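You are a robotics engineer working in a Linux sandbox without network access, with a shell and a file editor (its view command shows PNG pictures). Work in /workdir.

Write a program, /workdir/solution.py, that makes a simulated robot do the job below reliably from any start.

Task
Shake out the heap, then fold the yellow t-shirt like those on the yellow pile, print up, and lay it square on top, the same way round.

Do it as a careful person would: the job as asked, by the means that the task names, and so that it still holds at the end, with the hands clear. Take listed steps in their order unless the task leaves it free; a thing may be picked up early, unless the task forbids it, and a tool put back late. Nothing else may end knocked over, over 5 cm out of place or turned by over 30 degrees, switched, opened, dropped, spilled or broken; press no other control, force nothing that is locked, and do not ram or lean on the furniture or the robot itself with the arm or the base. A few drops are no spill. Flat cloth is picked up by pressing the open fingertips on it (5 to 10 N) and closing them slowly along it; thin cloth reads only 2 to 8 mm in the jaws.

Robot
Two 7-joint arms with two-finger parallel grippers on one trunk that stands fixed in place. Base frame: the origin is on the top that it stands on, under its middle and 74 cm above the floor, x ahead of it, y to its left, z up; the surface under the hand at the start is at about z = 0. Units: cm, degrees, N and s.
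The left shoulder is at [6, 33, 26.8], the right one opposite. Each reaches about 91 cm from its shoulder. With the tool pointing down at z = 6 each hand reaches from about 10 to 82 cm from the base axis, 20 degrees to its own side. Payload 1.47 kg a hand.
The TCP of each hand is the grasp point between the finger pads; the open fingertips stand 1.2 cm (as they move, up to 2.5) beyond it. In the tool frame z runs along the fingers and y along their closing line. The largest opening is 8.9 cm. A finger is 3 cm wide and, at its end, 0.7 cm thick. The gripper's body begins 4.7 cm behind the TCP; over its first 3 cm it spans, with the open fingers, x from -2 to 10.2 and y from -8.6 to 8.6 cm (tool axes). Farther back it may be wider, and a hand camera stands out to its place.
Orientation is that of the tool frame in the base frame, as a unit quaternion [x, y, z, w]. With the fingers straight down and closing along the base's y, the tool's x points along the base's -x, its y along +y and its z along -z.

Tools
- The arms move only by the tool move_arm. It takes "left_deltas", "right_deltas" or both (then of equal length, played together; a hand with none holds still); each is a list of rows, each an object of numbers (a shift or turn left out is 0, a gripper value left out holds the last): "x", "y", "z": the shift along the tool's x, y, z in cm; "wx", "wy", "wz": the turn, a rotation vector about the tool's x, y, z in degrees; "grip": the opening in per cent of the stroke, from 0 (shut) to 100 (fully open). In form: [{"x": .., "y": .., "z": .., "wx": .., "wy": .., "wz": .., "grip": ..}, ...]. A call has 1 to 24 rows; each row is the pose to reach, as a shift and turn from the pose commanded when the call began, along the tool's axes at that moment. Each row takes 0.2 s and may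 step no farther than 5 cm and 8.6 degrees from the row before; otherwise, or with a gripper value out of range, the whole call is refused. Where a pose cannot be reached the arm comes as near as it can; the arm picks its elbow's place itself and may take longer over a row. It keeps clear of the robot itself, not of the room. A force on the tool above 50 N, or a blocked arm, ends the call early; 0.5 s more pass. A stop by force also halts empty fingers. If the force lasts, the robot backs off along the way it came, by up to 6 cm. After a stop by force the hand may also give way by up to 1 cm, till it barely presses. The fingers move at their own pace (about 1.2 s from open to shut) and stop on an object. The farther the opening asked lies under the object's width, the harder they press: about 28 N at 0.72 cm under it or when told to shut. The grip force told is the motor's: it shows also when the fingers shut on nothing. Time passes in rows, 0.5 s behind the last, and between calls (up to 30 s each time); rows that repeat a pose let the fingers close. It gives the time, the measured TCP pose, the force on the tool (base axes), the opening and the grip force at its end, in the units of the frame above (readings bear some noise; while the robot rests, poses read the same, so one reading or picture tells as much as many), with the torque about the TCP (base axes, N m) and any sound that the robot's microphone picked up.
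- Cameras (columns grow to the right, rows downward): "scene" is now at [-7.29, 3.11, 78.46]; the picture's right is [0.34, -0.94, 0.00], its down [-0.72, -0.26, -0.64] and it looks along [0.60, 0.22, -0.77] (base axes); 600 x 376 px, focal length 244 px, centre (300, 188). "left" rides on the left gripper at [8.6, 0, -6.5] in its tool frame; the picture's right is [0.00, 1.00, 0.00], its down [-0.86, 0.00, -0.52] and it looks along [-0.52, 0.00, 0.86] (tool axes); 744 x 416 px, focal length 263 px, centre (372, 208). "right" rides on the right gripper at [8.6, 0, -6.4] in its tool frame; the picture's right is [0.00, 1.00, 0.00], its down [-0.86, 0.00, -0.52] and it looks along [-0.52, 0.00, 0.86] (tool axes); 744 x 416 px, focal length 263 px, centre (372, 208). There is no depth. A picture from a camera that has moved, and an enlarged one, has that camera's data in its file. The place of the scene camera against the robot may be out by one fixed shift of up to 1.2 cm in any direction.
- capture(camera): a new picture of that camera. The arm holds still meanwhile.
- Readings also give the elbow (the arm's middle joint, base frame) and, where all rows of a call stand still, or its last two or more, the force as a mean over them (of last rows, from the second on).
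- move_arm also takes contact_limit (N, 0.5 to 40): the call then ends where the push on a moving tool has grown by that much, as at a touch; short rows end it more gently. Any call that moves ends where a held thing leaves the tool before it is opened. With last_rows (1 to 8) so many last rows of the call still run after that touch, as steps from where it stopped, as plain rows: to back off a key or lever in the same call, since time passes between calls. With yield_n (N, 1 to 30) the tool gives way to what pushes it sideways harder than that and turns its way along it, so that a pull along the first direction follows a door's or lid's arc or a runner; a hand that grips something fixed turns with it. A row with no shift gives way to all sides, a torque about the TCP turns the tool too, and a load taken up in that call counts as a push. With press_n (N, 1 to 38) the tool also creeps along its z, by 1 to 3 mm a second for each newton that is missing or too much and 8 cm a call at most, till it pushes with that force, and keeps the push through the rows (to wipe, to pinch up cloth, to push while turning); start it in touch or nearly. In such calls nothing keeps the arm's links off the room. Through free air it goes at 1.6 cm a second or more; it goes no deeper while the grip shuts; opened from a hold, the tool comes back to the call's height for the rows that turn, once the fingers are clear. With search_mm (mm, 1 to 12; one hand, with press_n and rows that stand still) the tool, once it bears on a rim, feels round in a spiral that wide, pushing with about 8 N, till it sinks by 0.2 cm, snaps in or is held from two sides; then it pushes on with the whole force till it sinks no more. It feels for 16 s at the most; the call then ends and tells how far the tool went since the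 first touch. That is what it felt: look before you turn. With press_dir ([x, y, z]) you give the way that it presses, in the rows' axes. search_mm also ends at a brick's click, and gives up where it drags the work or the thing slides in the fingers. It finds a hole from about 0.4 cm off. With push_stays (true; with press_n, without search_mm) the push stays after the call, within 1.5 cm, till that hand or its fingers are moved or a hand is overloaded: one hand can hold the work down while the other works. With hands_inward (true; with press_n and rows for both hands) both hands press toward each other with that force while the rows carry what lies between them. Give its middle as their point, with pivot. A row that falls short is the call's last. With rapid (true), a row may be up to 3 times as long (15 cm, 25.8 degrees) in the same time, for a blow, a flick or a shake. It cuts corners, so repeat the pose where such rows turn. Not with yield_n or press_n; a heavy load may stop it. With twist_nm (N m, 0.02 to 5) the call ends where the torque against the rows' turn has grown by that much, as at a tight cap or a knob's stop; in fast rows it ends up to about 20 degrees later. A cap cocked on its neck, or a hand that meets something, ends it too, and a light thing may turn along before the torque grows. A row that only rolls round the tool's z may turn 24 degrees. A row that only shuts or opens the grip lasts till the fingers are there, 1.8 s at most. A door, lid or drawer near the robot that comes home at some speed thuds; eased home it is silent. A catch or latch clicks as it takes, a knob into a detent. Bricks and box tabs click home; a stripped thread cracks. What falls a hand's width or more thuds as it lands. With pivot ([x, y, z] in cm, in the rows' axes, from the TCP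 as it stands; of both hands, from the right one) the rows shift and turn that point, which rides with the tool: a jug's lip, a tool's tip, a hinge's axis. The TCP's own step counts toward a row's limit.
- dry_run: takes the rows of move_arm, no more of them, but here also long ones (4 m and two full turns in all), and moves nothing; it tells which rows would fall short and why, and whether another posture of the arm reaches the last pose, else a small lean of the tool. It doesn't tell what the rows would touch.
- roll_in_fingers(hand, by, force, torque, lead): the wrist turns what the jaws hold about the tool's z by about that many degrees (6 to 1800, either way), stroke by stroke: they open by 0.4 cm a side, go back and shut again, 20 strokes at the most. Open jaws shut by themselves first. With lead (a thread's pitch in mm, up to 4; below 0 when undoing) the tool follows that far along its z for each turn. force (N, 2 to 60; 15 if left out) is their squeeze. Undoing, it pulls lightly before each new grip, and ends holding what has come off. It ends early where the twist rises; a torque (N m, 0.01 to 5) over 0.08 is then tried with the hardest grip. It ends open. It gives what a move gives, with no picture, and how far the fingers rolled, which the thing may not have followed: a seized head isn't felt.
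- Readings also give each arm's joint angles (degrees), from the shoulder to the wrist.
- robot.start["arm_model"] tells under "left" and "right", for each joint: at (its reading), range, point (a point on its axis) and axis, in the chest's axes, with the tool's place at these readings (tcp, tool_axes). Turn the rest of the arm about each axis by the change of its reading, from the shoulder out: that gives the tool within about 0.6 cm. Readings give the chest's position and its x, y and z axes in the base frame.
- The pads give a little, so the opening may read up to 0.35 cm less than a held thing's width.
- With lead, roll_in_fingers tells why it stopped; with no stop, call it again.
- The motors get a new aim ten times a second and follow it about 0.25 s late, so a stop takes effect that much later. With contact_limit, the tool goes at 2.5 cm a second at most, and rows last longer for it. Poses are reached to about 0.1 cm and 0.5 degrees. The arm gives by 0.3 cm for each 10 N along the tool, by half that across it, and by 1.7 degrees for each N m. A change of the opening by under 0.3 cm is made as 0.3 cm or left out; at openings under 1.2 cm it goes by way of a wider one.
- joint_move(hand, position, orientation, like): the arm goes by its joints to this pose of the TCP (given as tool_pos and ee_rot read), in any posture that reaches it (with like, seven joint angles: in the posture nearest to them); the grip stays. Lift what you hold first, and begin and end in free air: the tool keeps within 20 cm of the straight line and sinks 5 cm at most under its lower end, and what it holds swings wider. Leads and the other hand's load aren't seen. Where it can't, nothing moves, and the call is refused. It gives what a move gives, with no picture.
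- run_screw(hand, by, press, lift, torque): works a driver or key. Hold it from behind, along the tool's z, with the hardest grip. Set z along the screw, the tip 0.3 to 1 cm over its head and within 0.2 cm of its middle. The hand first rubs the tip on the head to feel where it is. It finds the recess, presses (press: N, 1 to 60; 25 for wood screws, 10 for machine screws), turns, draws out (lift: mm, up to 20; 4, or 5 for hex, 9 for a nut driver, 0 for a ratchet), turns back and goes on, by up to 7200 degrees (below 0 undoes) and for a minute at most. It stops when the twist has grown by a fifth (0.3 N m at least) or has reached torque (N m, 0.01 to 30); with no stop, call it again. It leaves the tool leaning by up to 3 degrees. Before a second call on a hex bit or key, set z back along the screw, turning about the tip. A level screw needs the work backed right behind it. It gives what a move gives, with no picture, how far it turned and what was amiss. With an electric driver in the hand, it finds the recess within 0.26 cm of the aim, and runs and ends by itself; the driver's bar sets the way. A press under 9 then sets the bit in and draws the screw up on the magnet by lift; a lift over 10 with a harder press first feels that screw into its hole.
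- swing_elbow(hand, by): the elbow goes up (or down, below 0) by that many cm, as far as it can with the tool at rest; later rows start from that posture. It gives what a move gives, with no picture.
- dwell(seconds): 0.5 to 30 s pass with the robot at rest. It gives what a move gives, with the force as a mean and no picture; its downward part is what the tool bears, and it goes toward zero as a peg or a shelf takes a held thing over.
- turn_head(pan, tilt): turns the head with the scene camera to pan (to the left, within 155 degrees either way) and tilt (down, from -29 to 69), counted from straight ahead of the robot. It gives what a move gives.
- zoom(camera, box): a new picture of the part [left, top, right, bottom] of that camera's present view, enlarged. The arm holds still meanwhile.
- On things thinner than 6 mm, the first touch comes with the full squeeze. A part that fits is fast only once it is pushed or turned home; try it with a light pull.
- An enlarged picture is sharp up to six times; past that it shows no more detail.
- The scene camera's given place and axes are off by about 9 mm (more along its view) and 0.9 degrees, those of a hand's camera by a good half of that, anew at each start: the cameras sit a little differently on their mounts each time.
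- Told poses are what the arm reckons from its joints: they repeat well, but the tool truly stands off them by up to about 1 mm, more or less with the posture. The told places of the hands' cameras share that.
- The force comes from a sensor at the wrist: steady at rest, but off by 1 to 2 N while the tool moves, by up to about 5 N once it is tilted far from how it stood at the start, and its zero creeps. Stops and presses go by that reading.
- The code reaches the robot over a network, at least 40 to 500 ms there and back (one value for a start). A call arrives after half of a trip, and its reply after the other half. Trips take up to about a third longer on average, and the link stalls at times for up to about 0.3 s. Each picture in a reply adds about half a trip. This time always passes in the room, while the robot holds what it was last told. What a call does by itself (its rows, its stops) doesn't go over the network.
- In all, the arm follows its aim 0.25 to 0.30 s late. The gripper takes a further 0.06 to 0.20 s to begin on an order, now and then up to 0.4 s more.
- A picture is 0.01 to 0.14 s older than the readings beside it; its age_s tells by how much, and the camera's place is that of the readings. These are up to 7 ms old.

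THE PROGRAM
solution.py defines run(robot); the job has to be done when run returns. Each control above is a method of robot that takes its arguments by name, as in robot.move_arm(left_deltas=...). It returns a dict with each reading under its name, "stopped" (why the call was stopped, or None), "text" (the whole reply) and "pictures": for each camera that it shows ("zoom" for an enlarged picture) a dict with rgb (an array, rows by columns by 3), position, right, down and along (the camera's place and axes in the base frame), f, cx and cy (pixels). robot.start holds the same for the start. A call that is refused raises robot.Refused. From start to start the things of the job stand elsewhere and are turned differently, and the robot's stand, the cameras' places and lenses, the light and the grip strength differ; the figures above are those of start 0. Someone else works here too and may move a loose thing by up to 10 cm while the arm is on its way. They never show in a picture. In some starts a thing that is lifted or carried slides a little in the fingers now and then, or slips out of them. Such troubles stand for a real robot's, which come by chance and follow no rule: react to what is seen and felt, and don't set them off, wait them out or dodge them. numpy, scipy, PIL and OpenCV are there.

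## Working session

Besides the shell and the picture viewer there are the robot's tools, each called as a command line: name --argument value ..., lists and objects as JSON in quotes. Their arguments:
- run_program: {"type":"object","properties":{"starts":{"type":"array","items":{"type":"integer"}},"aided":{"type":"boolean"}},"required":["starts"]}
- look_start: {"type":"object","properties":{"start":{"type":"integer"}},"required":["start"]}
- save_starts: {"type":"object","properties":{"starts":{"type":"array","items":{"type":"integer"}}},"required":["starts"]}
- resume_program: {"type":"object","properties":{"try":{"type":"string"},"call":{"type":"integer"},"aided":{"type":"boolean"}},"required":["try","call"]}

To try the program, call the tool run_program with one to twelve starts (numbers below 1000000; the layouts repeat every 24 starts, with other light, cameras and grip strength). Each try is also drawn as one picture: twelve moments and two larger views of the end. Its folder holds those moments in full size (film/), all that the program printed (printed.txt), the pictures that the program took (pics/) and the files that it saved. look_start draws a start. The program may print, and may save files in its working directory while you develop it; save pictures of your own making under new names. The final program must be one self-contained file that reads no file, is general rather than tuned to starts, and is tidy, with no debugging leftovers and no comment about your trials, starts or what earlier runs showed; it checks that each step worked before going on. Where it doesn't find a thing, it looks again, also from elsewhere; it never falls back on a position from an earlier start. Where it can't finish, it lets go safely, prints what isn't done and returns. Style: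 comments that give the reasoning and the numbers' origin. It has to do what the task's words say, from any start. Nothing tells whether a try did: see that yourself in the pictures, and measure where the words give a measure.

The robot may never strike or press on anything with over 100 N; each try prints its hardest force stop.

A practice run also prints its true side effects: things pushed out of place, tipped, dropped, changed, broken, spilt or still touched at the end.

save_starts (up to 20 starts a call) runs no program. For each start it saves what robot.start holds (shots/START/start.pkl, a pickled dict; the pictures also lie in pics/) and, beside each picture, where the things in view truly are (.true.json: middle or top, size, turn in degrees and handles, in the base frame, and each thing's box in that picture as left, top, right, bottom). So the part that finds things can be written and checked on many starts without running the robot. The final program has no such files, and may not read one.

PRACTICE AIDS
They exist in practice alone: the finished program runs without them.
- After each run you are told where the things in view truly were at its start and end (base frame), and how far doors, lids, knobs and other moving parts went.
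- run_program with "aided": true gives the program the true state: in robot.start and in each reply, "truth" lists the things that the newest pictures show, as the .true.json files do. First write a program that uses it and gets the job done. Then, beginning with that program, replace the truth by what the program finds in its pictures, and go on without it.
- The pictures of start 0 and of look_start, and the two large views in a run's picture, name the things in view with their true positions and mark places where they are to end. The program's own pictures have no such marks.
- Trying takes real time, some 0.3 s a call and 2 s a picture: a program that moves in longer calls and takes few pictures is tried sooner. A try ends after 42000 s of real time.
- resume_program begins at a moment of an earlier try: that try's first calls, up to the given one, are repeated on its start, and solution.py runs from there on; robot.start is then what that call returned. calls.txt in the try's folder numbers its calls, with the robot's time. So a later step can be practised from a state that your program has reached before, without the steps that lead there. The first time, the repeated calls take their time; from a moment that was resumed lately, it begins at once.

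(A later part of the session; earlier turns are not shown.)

```bash
cd /workdir; cat src/c_arm.py
```

```text
# -------------------------------------------------------------------- motion

ENOUGH = 3.0    # more clearance than this earns nothing: the room is known to about 2 cm
TOO_TIGHT = -0.6  # the balls stand out of the real arm by about this much
TIP = 2.6       # height of the TCP when nearly shut fingertips touch the table
HOVER = 12.0    # from here a hand camera sees 9 cm all round the coming grip
AJAR = 45       # per cent: 4 cm between the fingertips
STROKE = 0.089  # cm of opening for each per cent
ONE_PLY = 0.1   # what a ply of this cloth reads in the jaws; empty, they read 0

Ways = namedtuple("Ways", "paths joints rooms costs")
Plan = namedtuple("Plan", "worth room paths")


def merit(clearance):
    return np.minimum(clearance, ENOUGH) + 4 * np.minimum(clearance - 1, 0)


def need(clearance):
    if clearance < TOO_TIGHT:
        raise Trouble("there is no room for the arms there")


def standing(joints):
    return Ways(np.zeros((1, 1, 6)), joints[None, None], vec(99), vec(0))


def foreseen(room, hand, paths, joints, load=()):
    """What paths would bring that set out from these joints. An arm that stands too tight
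    already may still move, so long as that gets no worse."""
    joints = joints_along(hand, paths, joints)
    rooms = room.clearance(hand, paths, joints, load)
    lengths = norm(np.diff(paths[..., :3], axis=1)).sum(1)
    return Ways(paths, joints, rooms[:, 1:].min(-1) - np.minimum(rooms[:, 0], 0), lengths / 40)


def best_together(choices):
    """Picks one way for each hand, out of hand -> Ways, so that the arms also keep apart."""
    left, right = (Ways(*(field[np.argsort(ways.costs - merit(ways.rooms))[:20]] for field in ways))
                   for ways in (choices[LEFT], choices[RIGHT]))
    rooms, gaps = np.minimum.outer(left.rooms, right.rooms), gaps_between(left.joints, right.joints)
    worths = merit(np.minimum(rooms, gaps)) - np.add.outer(left.costs, right.costs) + 0.1 * np.minimum(gaps - 10, 0)
    i, j = np.unravel_index(np.argmax(worths), worths.shape)
    # The robot guards its arms against each other, so a near miss there does no harm.
    return Plan(worths[i, j], min(rooms[i, j], max(gaps[i, j], gaps[i, j] / 4)), {LEFT: left.paths[i], RIGHT: right.paths[j]})


def ways_to_work(room, hand, points, closing, slack, lean=0.0, strict=False, holding=None):
    """The ways to pinch at the first point and carry on through the others, with the jaws
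    closing along the given headings or up to slack degrees off them. From the given lean the
    tool may tip about the closing line, which keeps both fingertips on the table.
    A strict work tips half as far, and uses its slack only where there is no room without.
    holding is the pose and the joints of a hand that has its grip already."""
    points = np.asarray(points, float)
    yaws = np.broadcast_to(closing, len(points)) + 90.0
    yaws = yaws - 180 * np.round(np.mean(yaws - bearing(hand, points)) / 180)
    kinds = np.array(list(product((-180, 0, 180), np.arange(-slack, slack + 1, 15), (0, -10, 10, -20, 20))), float)
    yaws = yaws + kinds[:, :1] + kinds[:, 1:2]
    winding = abs(yaws - bearing(hand, points)).max(1)
    kinds, yaws = (a[winding <= max(180, winding.min())] for a in (kinds, yaws))
    paths = np.concatenate([np.broadcast_to(points, yaws.shape + (3,)), yaws[..., None],
                            kinds[:, 2, None, None] / (1 + strict) * along(yaws) + lean], -1)
    paths[:, 1:] = within_reach(hand, paths[:, 1:])
    costs = abs(kinds[:, 1]) / (3 if strict else 50) + (kinds[:, 2] / 14) ** 2
    start, joints = raised(paths[:, :1], HOVER - TIP), None
    if holding:
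        start[:], joints = holding
        paths[:, :1] = start
        costs = costs + abs(paths[:, 1, 3] - start[:, 0, 3]) / 60
    fine = np.concatenate([start, subdivide(paths, 3), raised(paths[:, -1:], HOVER - TIP)], 1)
    joints = joints_along(hand, fine, joints)
    return Ways(paths, joints, room.clearance(hand, fine, joints).min(-1), costs)


def plan_pair(room, works):
    """Shares two works (arguments of ways_to_work) out to the hands."""
    return max((best_together({hand: ways_to_work(room, hand, *work) for hand, work in zip(order, works)})
                for order in (HANDS, HANDS[::-1])), key=lambda plan: plan.worth)


def leans_between(start, goal, t, yaws):
    """Leans that blend from one pose's to another's while they turn with the tool."""
    first, last = (complex(*p[4:]) * np.exp(1j * np.radians(yaws - p[3])) for p in (start, goal))
    blend = first + t * (last - first)
    return np.stack([blend.real, blend.imag], -1)


def paths_between(hand, start, goal):
    """Paths through free air: straight or round the shoulder, level or over a rise."""
    t = np.linspace(0, 1, 17)[:, None]
    swell = np.minimum(1, 4 * np.minimum(t, 1 - t))[:, 0]
    straight = start + t * (goal - start)
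    straight[:, 4:] = leans_between(start, goal, t[:, 0], straight[:, 3])
    ends, centre = np.array([start, goal]), SHOULDER[hand][:2]
    angles = np.interp(t[:, 0], (0, 1), bearing(hand, ends))
    radii = np.interp(t[:, 0], (0, 1), norm(ends[:, :2] - centre))
    paths = []
    rounds = [(None, 0), (0, 0), (15, -15), (17, -12), (19, -8), (20, 0), (22, 0), (24, 0), (28, 0), (36, 0)]
    for (radius, lean), level in product(rounds, (None, min(start[2], goal[2]), 22, 32, 42, 50)):
        path = straight.copy()
        if radius is not None:
            path[:, :2] = centre + along(angles) * (radii + swell * (radius - radii) * (radius > 0))[:, None]
            path[:, 4:] += along(angles) * (lean * swell)[:, None]
        if level is not None:
            path[:, 2] += swell * (max(level, min(start[2], goal[2])) - path[:, 2])
        paths.append(path)
    paths = np.array(paths)
    paths[:, 1:-1] = within_reach(hand, paths[:, 1:-1])
    return paths


def paths_round(hand, start, goal):
    """Paths that draw in, swing round the shoulder with the hand flat to it, and go out again.
    So hand and load fit between the arm's own base and the mast, which are 25 cm apart.
    Higher than the base there is room for other turns of the hand."""
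    ends, centre = np.array([start, goal]), SHOULDER[hand][:2]
    angles = bearing(hand, ends)
    polar = np.c_[angles, norm(ends[:, :2] - centre), ends[:, 2], ends[:, 3] - angles, (0, 1), (1, 1)]
    stops = []
    flat = product((16.5, 19, 22), (0, 32, 44), (90, -90), (0.05, 0.3), (0, 1))
    high = product((16.5, 20, 25), (52,), (-140, -40, 0, 40, 140), (0.05, 0.3), (1,))
    for radius, level, side, early, leaning in (*flat, *high):
        swing = polar + np.outer((early, -early), polar[1] - polar[0])
        swing[:, [1, 2, 3, 5]] = radius, max(level, ends[:, 2].min()), side, leaning
        stops.append([polar[0], swing[0], swing.mean(0), swing[1], polar[1]])
    angle, radius, z, yaw, t, leaning = np.moveaxis(subdivide(np.array(stops), 4), -1, 0)
    paths = np.dstack([centre + along(angle) * radius[..., None], z, angle + yaw,
                       leans_between(start, goal, t, angle + yaw) * leaning[..., None]])
    paths[:, 1:-1] = within_reach(hand, paths[:, 1:-1])
    return paths


def joint_way(room, hand, start, goal, other, load=()):
    """A way from some joints to a pose, past the other arm, in legs over each of which the joints
    turn evenly. Gives its room and its stops. The stock ways keep the elbow up; where they are
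    tight, their stops are moved at random, round by round, and the best are kept."""
    other = balls_of(OTHER[hand], other)

    def judge(stops):
        joints = subdivide(np.insert(stops, 0, start, 1), 5)
        tcp, upward = tcp_of(hand, joints), links(hand, joints)[1][..., 6, 2, :]
        apart = (cdist(balls_of(hand, joints).reshape(-1, 3), other) - RADII).min(1).reshape(tcp.shape[:2] + (-1,)) - RADII
        rooms = np.minimum(room.clearance(hand, tcp, joints, load), apart.min(-1))
        rooms = rooms[:, 1:] - np.minimum(rooms[:, :1], 0)
        # joint_move lets the tool stray by 20 cm from the straight line and sink by 5 cm.
        lowest = np.minimum(tcp[:, :-1:5, 2], tcp[:, 5::5, 2]).repeat(5, 1)
        lowest = np.maximum(lowest, min(tcp[0, 0, 2], goal[2]))
        rooms = np.min([rooms, 17 - norm(tcp - subdivide(tcp[:, ::5], 5))[:, 1:], 2 * (3.5 + tcp[:, 1:, 2] - lowest)], 0)
        turning = abs(np.diff(joints[:, ::5], axis=1)).max(2)
        # A load should keep hanging the same way from the jaws.
        tilted = norm(upward - np.linspace(upward[0, 0], upward[0, -1], upward.shape[1])) ** 2
        costs = turning.sum(1) / 200 + (turning > 0).sum(1) / 3 + len(load) * (tilted.max(1) + tilted.mean(1))
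        return rooms.min(1), merit(rooms.min(1)) + merit(rooms).mean(1) - costs

    here, last = poses_of(hand, start), elbow_up(hand, goal)
    postures = elbow_up(hand, np.r_[paths_between(hand, here, goal), paths_round(hand, here, goal)][:, [4, 5, 8, 11, 12, 16]])
    stops = np.concatenate([postures[:1, [5] * 4], *(postures[:, k] for k in ([2, 5, 5, 5], [1, 3, 5, 5], [0, 2, 4, 5]))])
    rooms, worths = judge(stops)
    if load or rooms[worths.argmax()] < min(ENOUGH, room.clearance(hand, goal, last, load) - 0.3):
        random = np.random.default_rng(0)
        for spread in np.geomspace(9, 1.5, 24):
            best = stops[np.argsort(-worths)[:8]]
            moved = np.repeat(best, 15, 0)
            moved[:, :3] += spread * random.normal(size=(len(moved), 3, 7)) * (random.random((len(moved), 3, 1)) < 0.5)
            stops = np.r_[best, moved]
            rooms, worths = judge(stops)
    stops = stops[worths.argmax()]
    return rooms[worths.argmax()], stops[norm(np.diff(stops, axis=0, prepend=np.inf)) > 0]


class Arms:
    """Moves the arms and keeps the newest readings."""

    def __init__(self, robot, room):
        self.robot, self.room, self.last, self.blocked = robot, room, robot.start, False

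    def call(self, control, **arguments):
        try:
            reply = getattr(self.robot, control)(**arguments)
        except self.robot.Refused as refusal:
            raise Trouble(f"{control} was refused: {refusal}") from None
        if "left_tool_pos" in reply:
            self.last = reply
        return reply

    def reading(self, hand, name):
        return np.array(self.last[f"{hand}_{name}"], float)

    def axes(self, hand):
        return Rotation.from_quat(self.reading(hand, "ee_rot")).as_matrix()

    def pose(self, hand):
        return pose_of(hand, self.reading(hand, "tool_pos"), self.axes(hand), self.joints(hand)[6])

    def joints(self, hand):
        return self.reading(hand, "joint angles") * JOINT_SENSE[hand]

    def holds(self, hand, least=ONE_PLY):
        """Jaws that were told to open read 2.6 cm or more."""
        return least < self.reading(hand, "gripper_width") < 2.2

    def play(self, tracks, grips=None, **options):
        """Runs hand -> poses, one a row. grips: hand -> an opening, or one for each row."""
        count = len(next(iter(tracks.values())))
        for first in range(0, count, 24):
            arguments, fast = dict(options), False
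            for hand, track in tracks.items():
                part, axes = track[first:first + 24], self.axes(hand)
                turns = Rotation.from_matrix(axes.T @ tool_axes(part))
                rows = np.c_[(part[:, :3] - self.reading(hand, "tool_pos")) @ axes, turns.as_rotvec(degrees=True)]
                steps = np.diff(rows, axis=0, prepend=0)
                fast = fast or norm(steps[:, :3]).max() > 4.7 or norm(steps[:, 3:]).max() > 8.2
                rows = [dict(zip(("x", "y", "z", "wx", "wy", "wz"), row.tolist())) for row in rows]
                if grips and hand in grips:
                    for row, grip in zip(rows, np.broadcast_to(np.array(grips[hand], float), count)[first:]):
                        if not np.isnan(grip):
                            row["grip"] = float(grip)
                arguments[hand + "_deltas"] = rows
            if fast:
                arguments["rapid"] = True
            self.check_stop(self.call("move_arm", **arguments))

    def check_stop(self, reply):
        """A stop that is neither a slip nor due to the other arm means that a wall is nearer than it was seen."""
        why = reply["stopped"]
        if why:
            self.blocked = "left the tool" not in why
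            if self.blocked and "other arm" not in why:
                self.room.doubt = min(self.room.doubt + 1, 3)
            raise Trouble(f"a move was stopped: {why}")

    def paced(self, paths, step, turn=None):
        """Rows along hand -> path, evenly spaced by at most step cm and turn degrees."""
        turn = turn or (7.5 if step < 4.7 else 22.0)
        fine, effort = {}, 1e-6
        for hand, path in paths.items():
            fine[hand] = subdivide(np.vstack([self.pose(hand), path]), 6)
            turns = Rotation.from_matrix(tool_axes(fine[hand]))
            effort = np.max(np.broadcast_arrays(effort, norm(np.diff(fine[hand][:, :3], axis=0)) / step,
                                                np.degrees((turns[:-1].inv() * turns[1:]).magnitude()) / turn), 0)
        spent = np.r_[0, np.cumsum(effort)]
        marks = np.linspace(0, spent[-1], int(np.ceil(spent[-1])) + 1)[1:]
        return {hand: np.stack([np.interp(marks, spent, c) for c in path.T], -1) for hand, path in fine.items()}

    def foresee(self, hand, paths, load=()):
        return foreseen(self.room, hand, paths, self.joints(hand), load)

    def follow(self, paths, step=4.5, turn=None, grips=None, exact=2.0):
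        tracks = self.paced(paths, step, turn)
        for hand, track in tracks.items():
            path = subdivide(np.vstack([self.pose(hand), track]), 2)[None]
            if self.foresee(hand, path).rooms[0] < TOO_TIGHT:
                self.raise_elbow(hand, 1)
                need(self.foresee(hand, path).rooms[0] + 0.5)
        self.play(tracks, grips)
        for hand, track in tracks.items():
            if norm(self.pose(hand)[:3] - track[-1, :3]) > exact:
                raise Trouble(f"the {hand} arm fell short")

    def sidestep(self, paths):
        """The paths, shifted all alike by up to 6 cm if that makes room."""
        shifts = np.array([np.r_[x, y, np.zeros(4)] for x, y in product((0, -2, 2, -4, 4, -6, 6), repeat=2)])
        tries = {hand: within_reach(hand, path + shifts[:, None]) for hand, path in paths.items()}
        rooms = [self.foresee(hand, subdivide(np.insert(ways, 0, self.pose(hand), 1), 3)).rooms for hand, ways in tries.items()]
        best = np.argmax(merit(np.min(rooms, 0) + 1) - norm(shifts) / 3)
        return {hand: ways[best] for hand, ways in tries.items()}

    def raise_elbow(self, hand, slack):
        lack = links(hand, elbow_up(hand, self.pose(hand)))[0][3, 2] - self.reading(hand, "elbow")[2]
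        if lack > slack:
            self.check_stop(self.call("swing_elbow", hand=hand, by=float(lack)))

    def as_they_stand(self):
        return {hand: standing(self.joints(hand)) for hand in HANDS}

    def draw_back(self):
        """After a block, each hand goes 5 cm the way that gives its arm the most room, from the other arm too."""
        self.blocked = False
        steps = np.pad(5 * unit(list(product((-1, 0, 1), (-1, 0, 1), (0.2, 1)))), ((0, 0), (0, 3)))
        for hand in HANDS:
            paths = self.pose(hand) + np.stack([steps / 2, steps], 1)
            joints = joints_along(hand, paths, self.joints(hand))[:, 1:]
            ways = Ways(paths, joints, self.room.clearance(hand, paths[:, 1:], joints)[:, 0], -steps[:, 2] / 20)
            with suppress(Trouble):  # this hand may be free only once the other has gone
                self.play({hand: best_together({**self.as_they_stand(), hand: ways}).paths[hand]})

    def row_plan(self, goals, load):
        """Rows for all hands at once. They serve only where no elbow wanders sideways."""
        choices = self.as_they_stand()
        for hand, goal in goals.items():
            ways, posture = self.foresee(hand, paths_between(hand, self.pose(hand), goal), load), elbow_up(hand, goal)
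            wander = norm(links(hand, ways.joints[:, -1])[0][:, 3] - links(hand, posture)[0][3])
            wound = abs(ways.joints[:, -1] - posture).max(-1)
            choices[hand] = ways._replace(rooms=np.where((wander < 10) & (wound < 50), ways.rooms, -9))
        return best_together(choices)

    def joint_plan(self, goals, load):
        """Joint moves for one hand after the other: their room, and their (hand, joints) stops."""
        plans = []
        for order in permutations(goals):
            now, rooms, moves = {hand: self.joints(hand) for hand in HANDS}, [], []
            for hand in order:
                clear, stops = joint_way(self.room, hand, now[hand], goals[hand], now[OTHER[hand]], load)
                now[hand] = stops[-1]
                rooms.append(clear)
                moves += [(hand, stop) for stop in stops]
            plans.append((min(rooms), moves))
            if min(rooms) >= ENOUGH:
                break
        return max(plans, key=lambda plan: plan[0])

    def joint_move(self, hand, joints):
        """True if the arm got to these joints. The robot's own way bends away from the even one,
        so near a wall it is given short legs. Where it finds no way, the tool goes in rows."""
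        start = self.joints(hand)
        walls = (self.room.gaps(balls_of(hand, np.linspace(start, joints, 13))) - RADII).min()
        legs = int(np.ceil(abs(joints - start).max() / max(35, 20 * walls)))
        for stop in np.linspace(start, joints, legs + 1)[1:]:
            path = poses_of(hand, np.linspace(self.joints(hand), stop, 7)[1:])
            try:
                reply = self.call("joint_move", hand=hand, position=path[-1, :3].tolist(),
                                  orientation=Rotation.from_matrix(tool_axes(path[-1])).as_quat().tolist(),
                                  like=(stop * JOINT_SENSE[hand]).tolist())
            except Trouble:
                self.follow({hand: path}, 4.0, 12.0, exact=np.inf)
            else:
                self.check_stop(reply)
            if abs(self.joints(hand) - stop).max() > 12:
                return False
        return True

    def travel(self, goals, load=()):
        """Takes one hand or both through free air to their goals, ending with the elbows up, as
        all plans count on that: in rows, or by the joints where that leaves more room.
        An arm that has left its planned posture gets a new plan from where it stands."""
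        for _ in range(4):
            rows = self.row_plan(goals, load)
            clear, moves = self.joint_plan(goals, load) if rows.room < ENOUGH else (-99, [])
            need(max(rows.room, clear))
            if rows.room >= max(min(clear - 0.5, ENOUGH), TOO_TIGHT):
                # Fast rows cut corners, so they need room, and they would swing a load.
                step, turn = (4.0, 12.0) if load else (float(np.clip(3 * rows.room, 4.5, 10)), 20.0)
                self.follow({hand: rows.paths[hand][1:] for hand in goals}, step, turn)
                return
            if all(self.joint_move(*move) for move in moves):
                return
        raise Trouble("an arm does not keep to its way")

    def rest_pose(self, hand):
        """Ahead of its shoulder and high, the arm hides nothing of the table's middle."""
        spots = np.array([pose(hand, SHOULDER[hand][:2] + 23 * along(-SIDE[hand] * a), 32) for a in (0, 10, 20, 30)])
        return spots[np.argmax(np.minimum(self.room.clearance_at(hand, spots), ENOUGH + 1))]

    def park(self, hands=HANDS):
        goals = {hand: self.rest_pose(hand) for hand in hands}
        goals = {hand: goal for hand, goal in goals.items() if norm(goal[:3] - self.pose(hand)[:3]) > 1}
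        if goals:
            self.travel(goals)

    def touch(self, grips, opening, force):
        """Sets the open fingertips on the cloth at hand -> pose; gives the options that keep the press."""
        self.follow({h: [raised(p, 3.5), raised(p, 0.7)] for h, p in grips.items()}, 2.5, grips=dict.fromkeys(grips, opening))
        press = {"press_n": force}
        if len(grips) == 1:
            press["press_dir"] = (-UP @ self.axes(*grips)).tolist()
        for _ in range(4):
            self.call("move_arm", **press, **{hand + "_deltas": [{}] * 3 for hand in grips})
            if all(self.reading(hand, "force")[2] > 0.43 * force for hand in grips):
                break
        return press

    def stroke(self, press, draws, first, last):
        """Moves the pressed fingertips slowly from one opening to another, while each hand slides
        by its draw; that can keep one finger in its place. The fingers lag by over half a row."""
        rows = {}
        for hand, draw in draws.items():
            x, y, z = (draw @ self.axes(hand)).tolist()
            rows[hand + "_deltas"] = [{"x": x * t, "y": y * t, "z": z * t, "grip": float(first + share * (last - first))}
                                      for t, share in ((0.15, 0.25), (0.4, 0.5), (0.65, 0.75), (0.9, 1), (1, 1), (1, 1))]
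        self.call("move_arm", **press, **rows)

    def pinch(self, grips, opening, draws=None, force=7):
        self.stroke(self.touch(grips, opening, force), draws or dict.fromkeys(grips, np.zeros(3)), opening, 0)

    def splay(self, press, hands, first, last):
        """Opens the pressed fingertips, which smooths the cloth between them. They draw back as
        they open, by 1.3 cm and mostly near the stroke's end; the hand follows for two thirds of it."""
        sink = 0.85 * (last ** 2 - first ** 2) / 100 ** 2
        self.stroke(press, {hand: sink * self.axes(hand)[:, 2] for hand in hands}, first, last)

    def check_hold(self, hands):
        for hand in hands:
            if not self.holds(hand):
                raise Trouble(f"the {hand} hand holds no cloth")

    def let_go(self, hands, opening=AJAR):
        """Opens where the hands are, then draws those that are low straight up out of the cloth."""
        rise = np.outer(vec(0.1, 0.2, 0.3, 0.5, 2.0, 5.0, 9.0), vec(0, 0, 1, 0, 0, 0))
        self.play({h: self.pose(h) + rise * (self.pose(h)[2] < 20) for h in hands}, dict.fromkeys(hands, opening))
```

```bash
cd /workdir; sed -n 275,505p src/d_job.py
```

```text
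    def trued(self, picture):
        """A picture of the head's camera, shifted by what the hands' cameras found it to be off."""
        offset = np.median(self.offsets, 0)
        return dict(picture, position=picture["position"] + np.r_[offset, 0], offset=offset)

    def off_pile(self, points):
        """How far points lie outside the pile's rectangle (negative: inside)."""
        return (abs(self.pile.local(points)) - PILE_SIZE / 2).max(-1)

    def look(self):
        """The loose shirt as the head sees it, enlarged; None if it is nowhere beside the pile."""
        for pan, tilt in ((0, 58), (40, 58), (-40, 58), (0, 40), (-90, 62), (-140, 58), (100, 62)):
            picture = self.trued(self.scene(pan, tilt))
            loose = [p for p in patches(picture, self.room, 0.5) if p.area * np.mean(self.off_pile(p.points) > 5) > 60]
            if loose and not loose[0].cut:
                pixels = project(picture, at_height(loose[0].outline, 0.5))
                box = np.r_[np.maximum(pixels.min(0) - 12, 0), np.minimum(pixels.max(0) + 12, picture["rgb"].shape[1::-1])]
                enlarged = self.arms.call("zoom", camera="scene", box=box.astype(int).tolist())["pictures"]["zoom"]
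                return min(patches(self.trued(enlarged), self.room, 0.5) + loose[:1],
                           key=lambda p: norm(p.centre - loose[0].centre) + 3 * (p is loose[0]))
        return None

    # ---- gripping

    def hover(self, patch, grips, near):
        """Goes over the grips, where each hand's camera tells how far the place is to be corrected."""
        self.arms.travel({hand: raised(grip, HOVER - TIP) for hand, grip in grips.items()})
        return {hand: self.correction(patch, hand, grip[:2], near) for hand, grip in grips.items()}

    def take(self, patch, paths, opening=AJAR, crease=False):
        """Pinches at the start of each path; a hand that comes up empty tries farther in.
        At a crease the finger on the body's side keeps its place, both hands are corrected alike,
        so that the crease keeps its direction, and the front alone will not do, as it would
        slide on the back. Gives the corrections."""
        arms = self.arms
        draws = {h: crease * unit(path[1, :2] - path[0, :2]) * opening * STROKE / 2 for h, path in paths.items()}
        starts = {hand: shifted(path[0], -draws[hand]) for hand, path in paths.items()}
        shifts = self.hover(patch, starts, 11.0 if crease else 9.0)
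        if crease:
            shifts = dict.fromkeys(shifts, np.mean(list(shifts.values()), 0))
        empty = list(paths)
        for deeper in (0, 1, 2):
            grips = {h: shifted(starts[h], shifts[h] + deeper * patch.inward(starts[h][:2], 5.0)[0]) for h in empty}
            arms.pinch(grips, opening, {hand: np.r_[draws[hand], 0] for hand in empty})
            empty = [hand for hand in empty if not arms.holds(hand, BOTH_LAYERS if crease and deeper < 2 else ONE_PLY)]
            if not empty:
                return shifts
            arms.let_go(empty, opening)
        raise Trouble("the cloth would not be pinched")

    def correction(self, patch, hand, point, near):
        shift, agreement = realign(patch, self.picture(hand), point, near)
        if agreement < 0.85 or abs(shift).max() > 6:
            raise Trouble("the cloth is not where it was seen")
        if "offset" in patch.picture:
            self.offsets.append(patch.picture["offset"] + shift)
        return shift

    @staticmethod
    def rim_grip(patch, point):
        """Just inside the rim, closing across it: that takes the edge and little else."""
        point = patch.outline[np.argmin(norm(patch.outline - point))]
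        inward = patch.inward(point, 3.5)[0]
        return point + 1.6 * inward, heading(inward)

    def shake(self, tops, times):
        beat = vec(-11, -11, 0, 0)
        self.arms.play({h: top + np.outer(np.tile(beat, times), vec(0, 0, 1, 0, 0, 0)) for h, top in tops.items()})

    # ---- opening the heap

    def trail_plan(self, patch, tip, hand):
        """A way to lift the shirt by one tip and draw it out toward that hand's own side."""
        point, closing = self.rim_grip(patch, tip)
        idle = standing(elbow_up(OTHER[hand], self.arms.rest_pose(OTHER[hand])))
        task = [(0, 0, 12), (0, 50, 58)], [(0, 30, TIP), (0, 46, TIP)]
        cloth = list(product((-9, 0, 9), (10, 20, 30, 40, 52))) + [(0, 0)]
        plans = []
        for clear, frame in self.layout.places(cloth, [task], -90 * SIDE[hand] + vec(-20, -10, 0, 10, 20), [hand]):
            points = np.r_[at_height([point, point], vec(TIP, 16)), frame.world([(0, 36, 66), (0, 52, 57), (0, 0, 12)])]
            # The tool turns with the arm, as a twist does no harm to cloth hanging from one tip.
            turn = bearing(hand, points) - bearing(hand, point)
            plan = best_together({hand: ways_to_work(self.room, hand, points, closing + turn, 45), OTHER[hand]: idle})
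            plans.append(Plan(plan.worth + merit(clear), plan.room, {hand: plan.paths[hand]}))
        return max(plans, key=lambda plan: plan.worth)

    def trail(self, patch, paths):
        """Lifts, shakes and draws out the shirt. What hung lowest then lies farthest from the hand."""
        (hand, path), = paths.items()
        self.take(patch, paths)
        self.arms.follow({hand: path[1:3]}, 11, exact=8)
        self.shake({hand: path[2]}, 2)
        self.arms.follow({hand: path[3]}, 7, exact=8)
        self.arms.follow({hand: path[4]})
        self.arms.check_hold([hand])
        patch = self.look()
        if patch is None:
            raise Trouble("the shirt is not in view")
        return hand, patch, patch.farthest(lambda p: norm(p - path[4, :2]))

    def shake_out(self, patch):
        """Hung from any point, a shirt's lowest point is one of its corners, and hung from that,
        the corner across from it. Ends with the shirt laid down from these two."""
        arms, heaped, self.done = self.arms, patch.area < 500, []
        self.shakes += 1
        print(f"{arms.last['clock']:.0f} s: shaking out")
        if heaped:
            patch = self.look_down(self.nearer_hand(patch.centre), patch.centre, 1.0, 34) or patch
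            arms.park([OTHER[self.nearer_hand(patch.centre)]])
            tips = sorted(patch.tips(), key=lambda tip: patch.inward(tip, 6.0)[1])
        else:
            # What hung lowest between two hands is a corner already.
            a, b = patch.ends()
            tips = sorted(patch.tips(), key=lambda tip: -abs(Frame(a, heading(b - a)).local(tip)[0]))
        # Collar and hem lead to each other too. The way out of that is another tip, or else a new heap.
        tips = tips[self.shakes % 4 == 3:][:3]
        plans = [self.trail_plan(patch, tip, self.nearer_hand(patch.centre if heaped else tip)) for tip in tips]
        plan = max(plans, key=lambda plan: min(plan.room, 1.0), default=Plan(0, -9, None))
        if plan.room < TOO_TIGHT or self.shakes % 4 == 0:
            self.fetch(patch)
            return
        for count in range(3):
            hand, patch, tip = self.trail(patch, plan.paths)
            held = arms.pose(hand)
            # From corner to corner the shirt reaches 43 cm and more from under the raised hand.
            if count == 2 or (count >= heaped and norm(tip - held[:2]) > 41):
                break
            plan = self.trail_plan(patch, tip, OTHER[hand])
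            need(plan.room)
            arms.let_go([hand])
            arms.park([hand])
        paths = self.spread_plan([self.rim_grip(patch, tip), (held[:2], held[3] - 90)], hand)
        self.take(patch, {OTHER[hand]: paths[OTHER[hand]]})
        self.spread(paths, 2)
        self.done = ["shaken"]

    def fetch(self, patch):
        """Brings a shirt from the pile or from a corner of the table to its middle."""
        arms = self.arms
        if patch is None:
            point, floor = self.pile.origin, PILE_TOP + 1.0
        else:
            points = patch.points[::7]
            point = points[np.argmax(np.minimum(np.minimum(-patch.outside(points), self.off_pile(points) - 2), 4)
                                     + np.minimum(self.room.free(points), 12) / 3)]
            floor = 1.0
        hand = self.nearer_hand(point)
        ways = ways_to_work(self.room, hand, at_height([point, point], vec(floor + TIP, 36)), 0, 90)
        best = np.argmax(merit(ways.rooms) - ways.costs / 4)
        need(ways.rooms[best])
        grip, top = ways.paths[best]
        arms.travel({hand: raised(grip, HOVER - TIP)})
        arms.pinch({hand: grip}, 65)
        arms.check_hold([hand])
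        self.done = []
        arms.follow({hand: top})
        self.set_down(hand)

    def set_down(self, hand):
        arms = self.arms
        spot = pose(hand, vec(34, 6 * SIDE[hand]), 36)
        arms.travel({hand: spot}, [(0, 10, 4)])
        arms.follow({hand: raised(spot, -27)}, 7)
        arms.let_go([hand])
        arms.park()

    @staticmethod
    def carry_works(grips, frame, sign, span, depth, slack):
        """Both hands' ways from their grips up to the shaking and down into a frame;
        sign tells on which side of the frame the first grip ends."""
        (a, _), (b, _) = grips
        turn = wrap(heading(sign * frame.axes[0]) - heading(a - b))
        profile = lay_profile(depth)
        middle = ((a + b) / 2 + frame.world((0, profile[0, 0]))) / 2
        works = []
        for k, (point, closing) in zip((1, -1), grips):
            halfway = middle + k * along(heading(a - b) + turn / 2) * norm(a - b) / 2
            points = np.r_[at_height([point, point, halfway], vec(TIP, 14, 0.7 * profile[0, 1])),
                           frame.world(np.insert(profile, 0, k * sign * span / 2, 1))]
            works.append((points, closing + turn * np.r_[0, 0, 0.5, np.ones(len(profile))], slack))
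        return works, turn

    def best_carry(self, candidates, holder=None):
        """candidates: (worth of the place, works, turn). Plans the likeliest few in full.
        holder is the hand that has the second grip already."""
        plans = []
        for place, works, turn in sorted(candidates, key=lambda c: abs(c[2]) / 60 - c[0])[:30]:
            if len(plans) >= 7 and max(plan.room for plan in plans) > 0:
                break
            if holder:
                holding = self.arms.pose(holder), self.arms.joints(holder)
                plan = best_together({OTHER[holder]: ways_to_work(self.room, OTHER[holder], *works[0]),
                                      holder: ways_to_work(self.room, holder, *works[1], holding=holding)})
            else:
                plan = plan_pair(self.room, works)
            plans.append(plan._replace(worth=place + plan.worth - abs(turn) / 90))
        plan = max(plans, key=lambda plan: (plan.room > TOO_TIGHT, plan.worth), default=Plan(0, -9, None))
        need(plan.room)
        return plan.paths

    def spread_plan(self, grips, holder=None, span=None, liking=0.0):
        span, depth = span or float(np.clip(norm(grips[0][0] - grips[1][0]) + 5, 30, 50)), 33.0
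        lay = [np.insert(lay_profile(depth)[[1, -1]], 0, k * span / 2, 1) for k in (1, -1)]
        regrip = [[(k * 14, depth - 5, TIP), (k * span / 2, 0, TIP)] for k in (1, -1)]
        rim = subdivide(np.array([(0, -8), (8, -8), (span / 2 + 2, 0), (span / 2, 14), (14, depth), (0, depth)]), 2)
        angles = np.r_[-45:46:15, 150:211:15]
        candidates = []
        for (clear, frame), sign in product(self.layout.places(np.r_[rim, rim * (-1, 1)], [lay, regrip], angles), (1, -1)):
            works, turn = self.carry_works(grips, frame, sign, span, depth, 60)
            if abs(turn) < 150 and clear > -2:
                # Drawn toward the robot, the far end lies where it is best seen and reached.
                candidates.append((merit(clear) - abs(wrap(frame.angle)) / 180 + liking * sign, works, turn))
        return self.best_carry(candidates, holder)

    def spread(self, paths, shakes):
        """Lifts the shirt by both grips, draws it taut, shakes it and lays it down."""
        arms = self.arms
        outward = {hand: unit(paths[hand][3, :2] - paths[OTHER[hand]][3, :2]) for hand in HANDS}
        planned = norm(paths[LEFT][3, :2] - paths[RIGHT][3, :2])
        span = min(norm(arms.pose(LEFT)[:2] - arms.pose(RIGHT)[:2]), planned)

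        def at_span(index):
            return {hand: shifted(paths[hand][index], outward[hand] * (span - planned) / 2) for hand in HANDS}

        arms.follow({hand: np.r_[paths[hand][1:3], [top]] for hand, top in at_span(3).items()}, 9)
        # The cloth gives about 1 cm a newton, and a pinch holds at least 5 N.
        while True:
            arms.check_hold(HANDS)
            pull = -np.mean([arms.reading(hand, "force")[:2] @ outward[hand] for hand in HANDS])
            if pull > 1.0 or span > planned + (6 if shakes else 3):
                break
```

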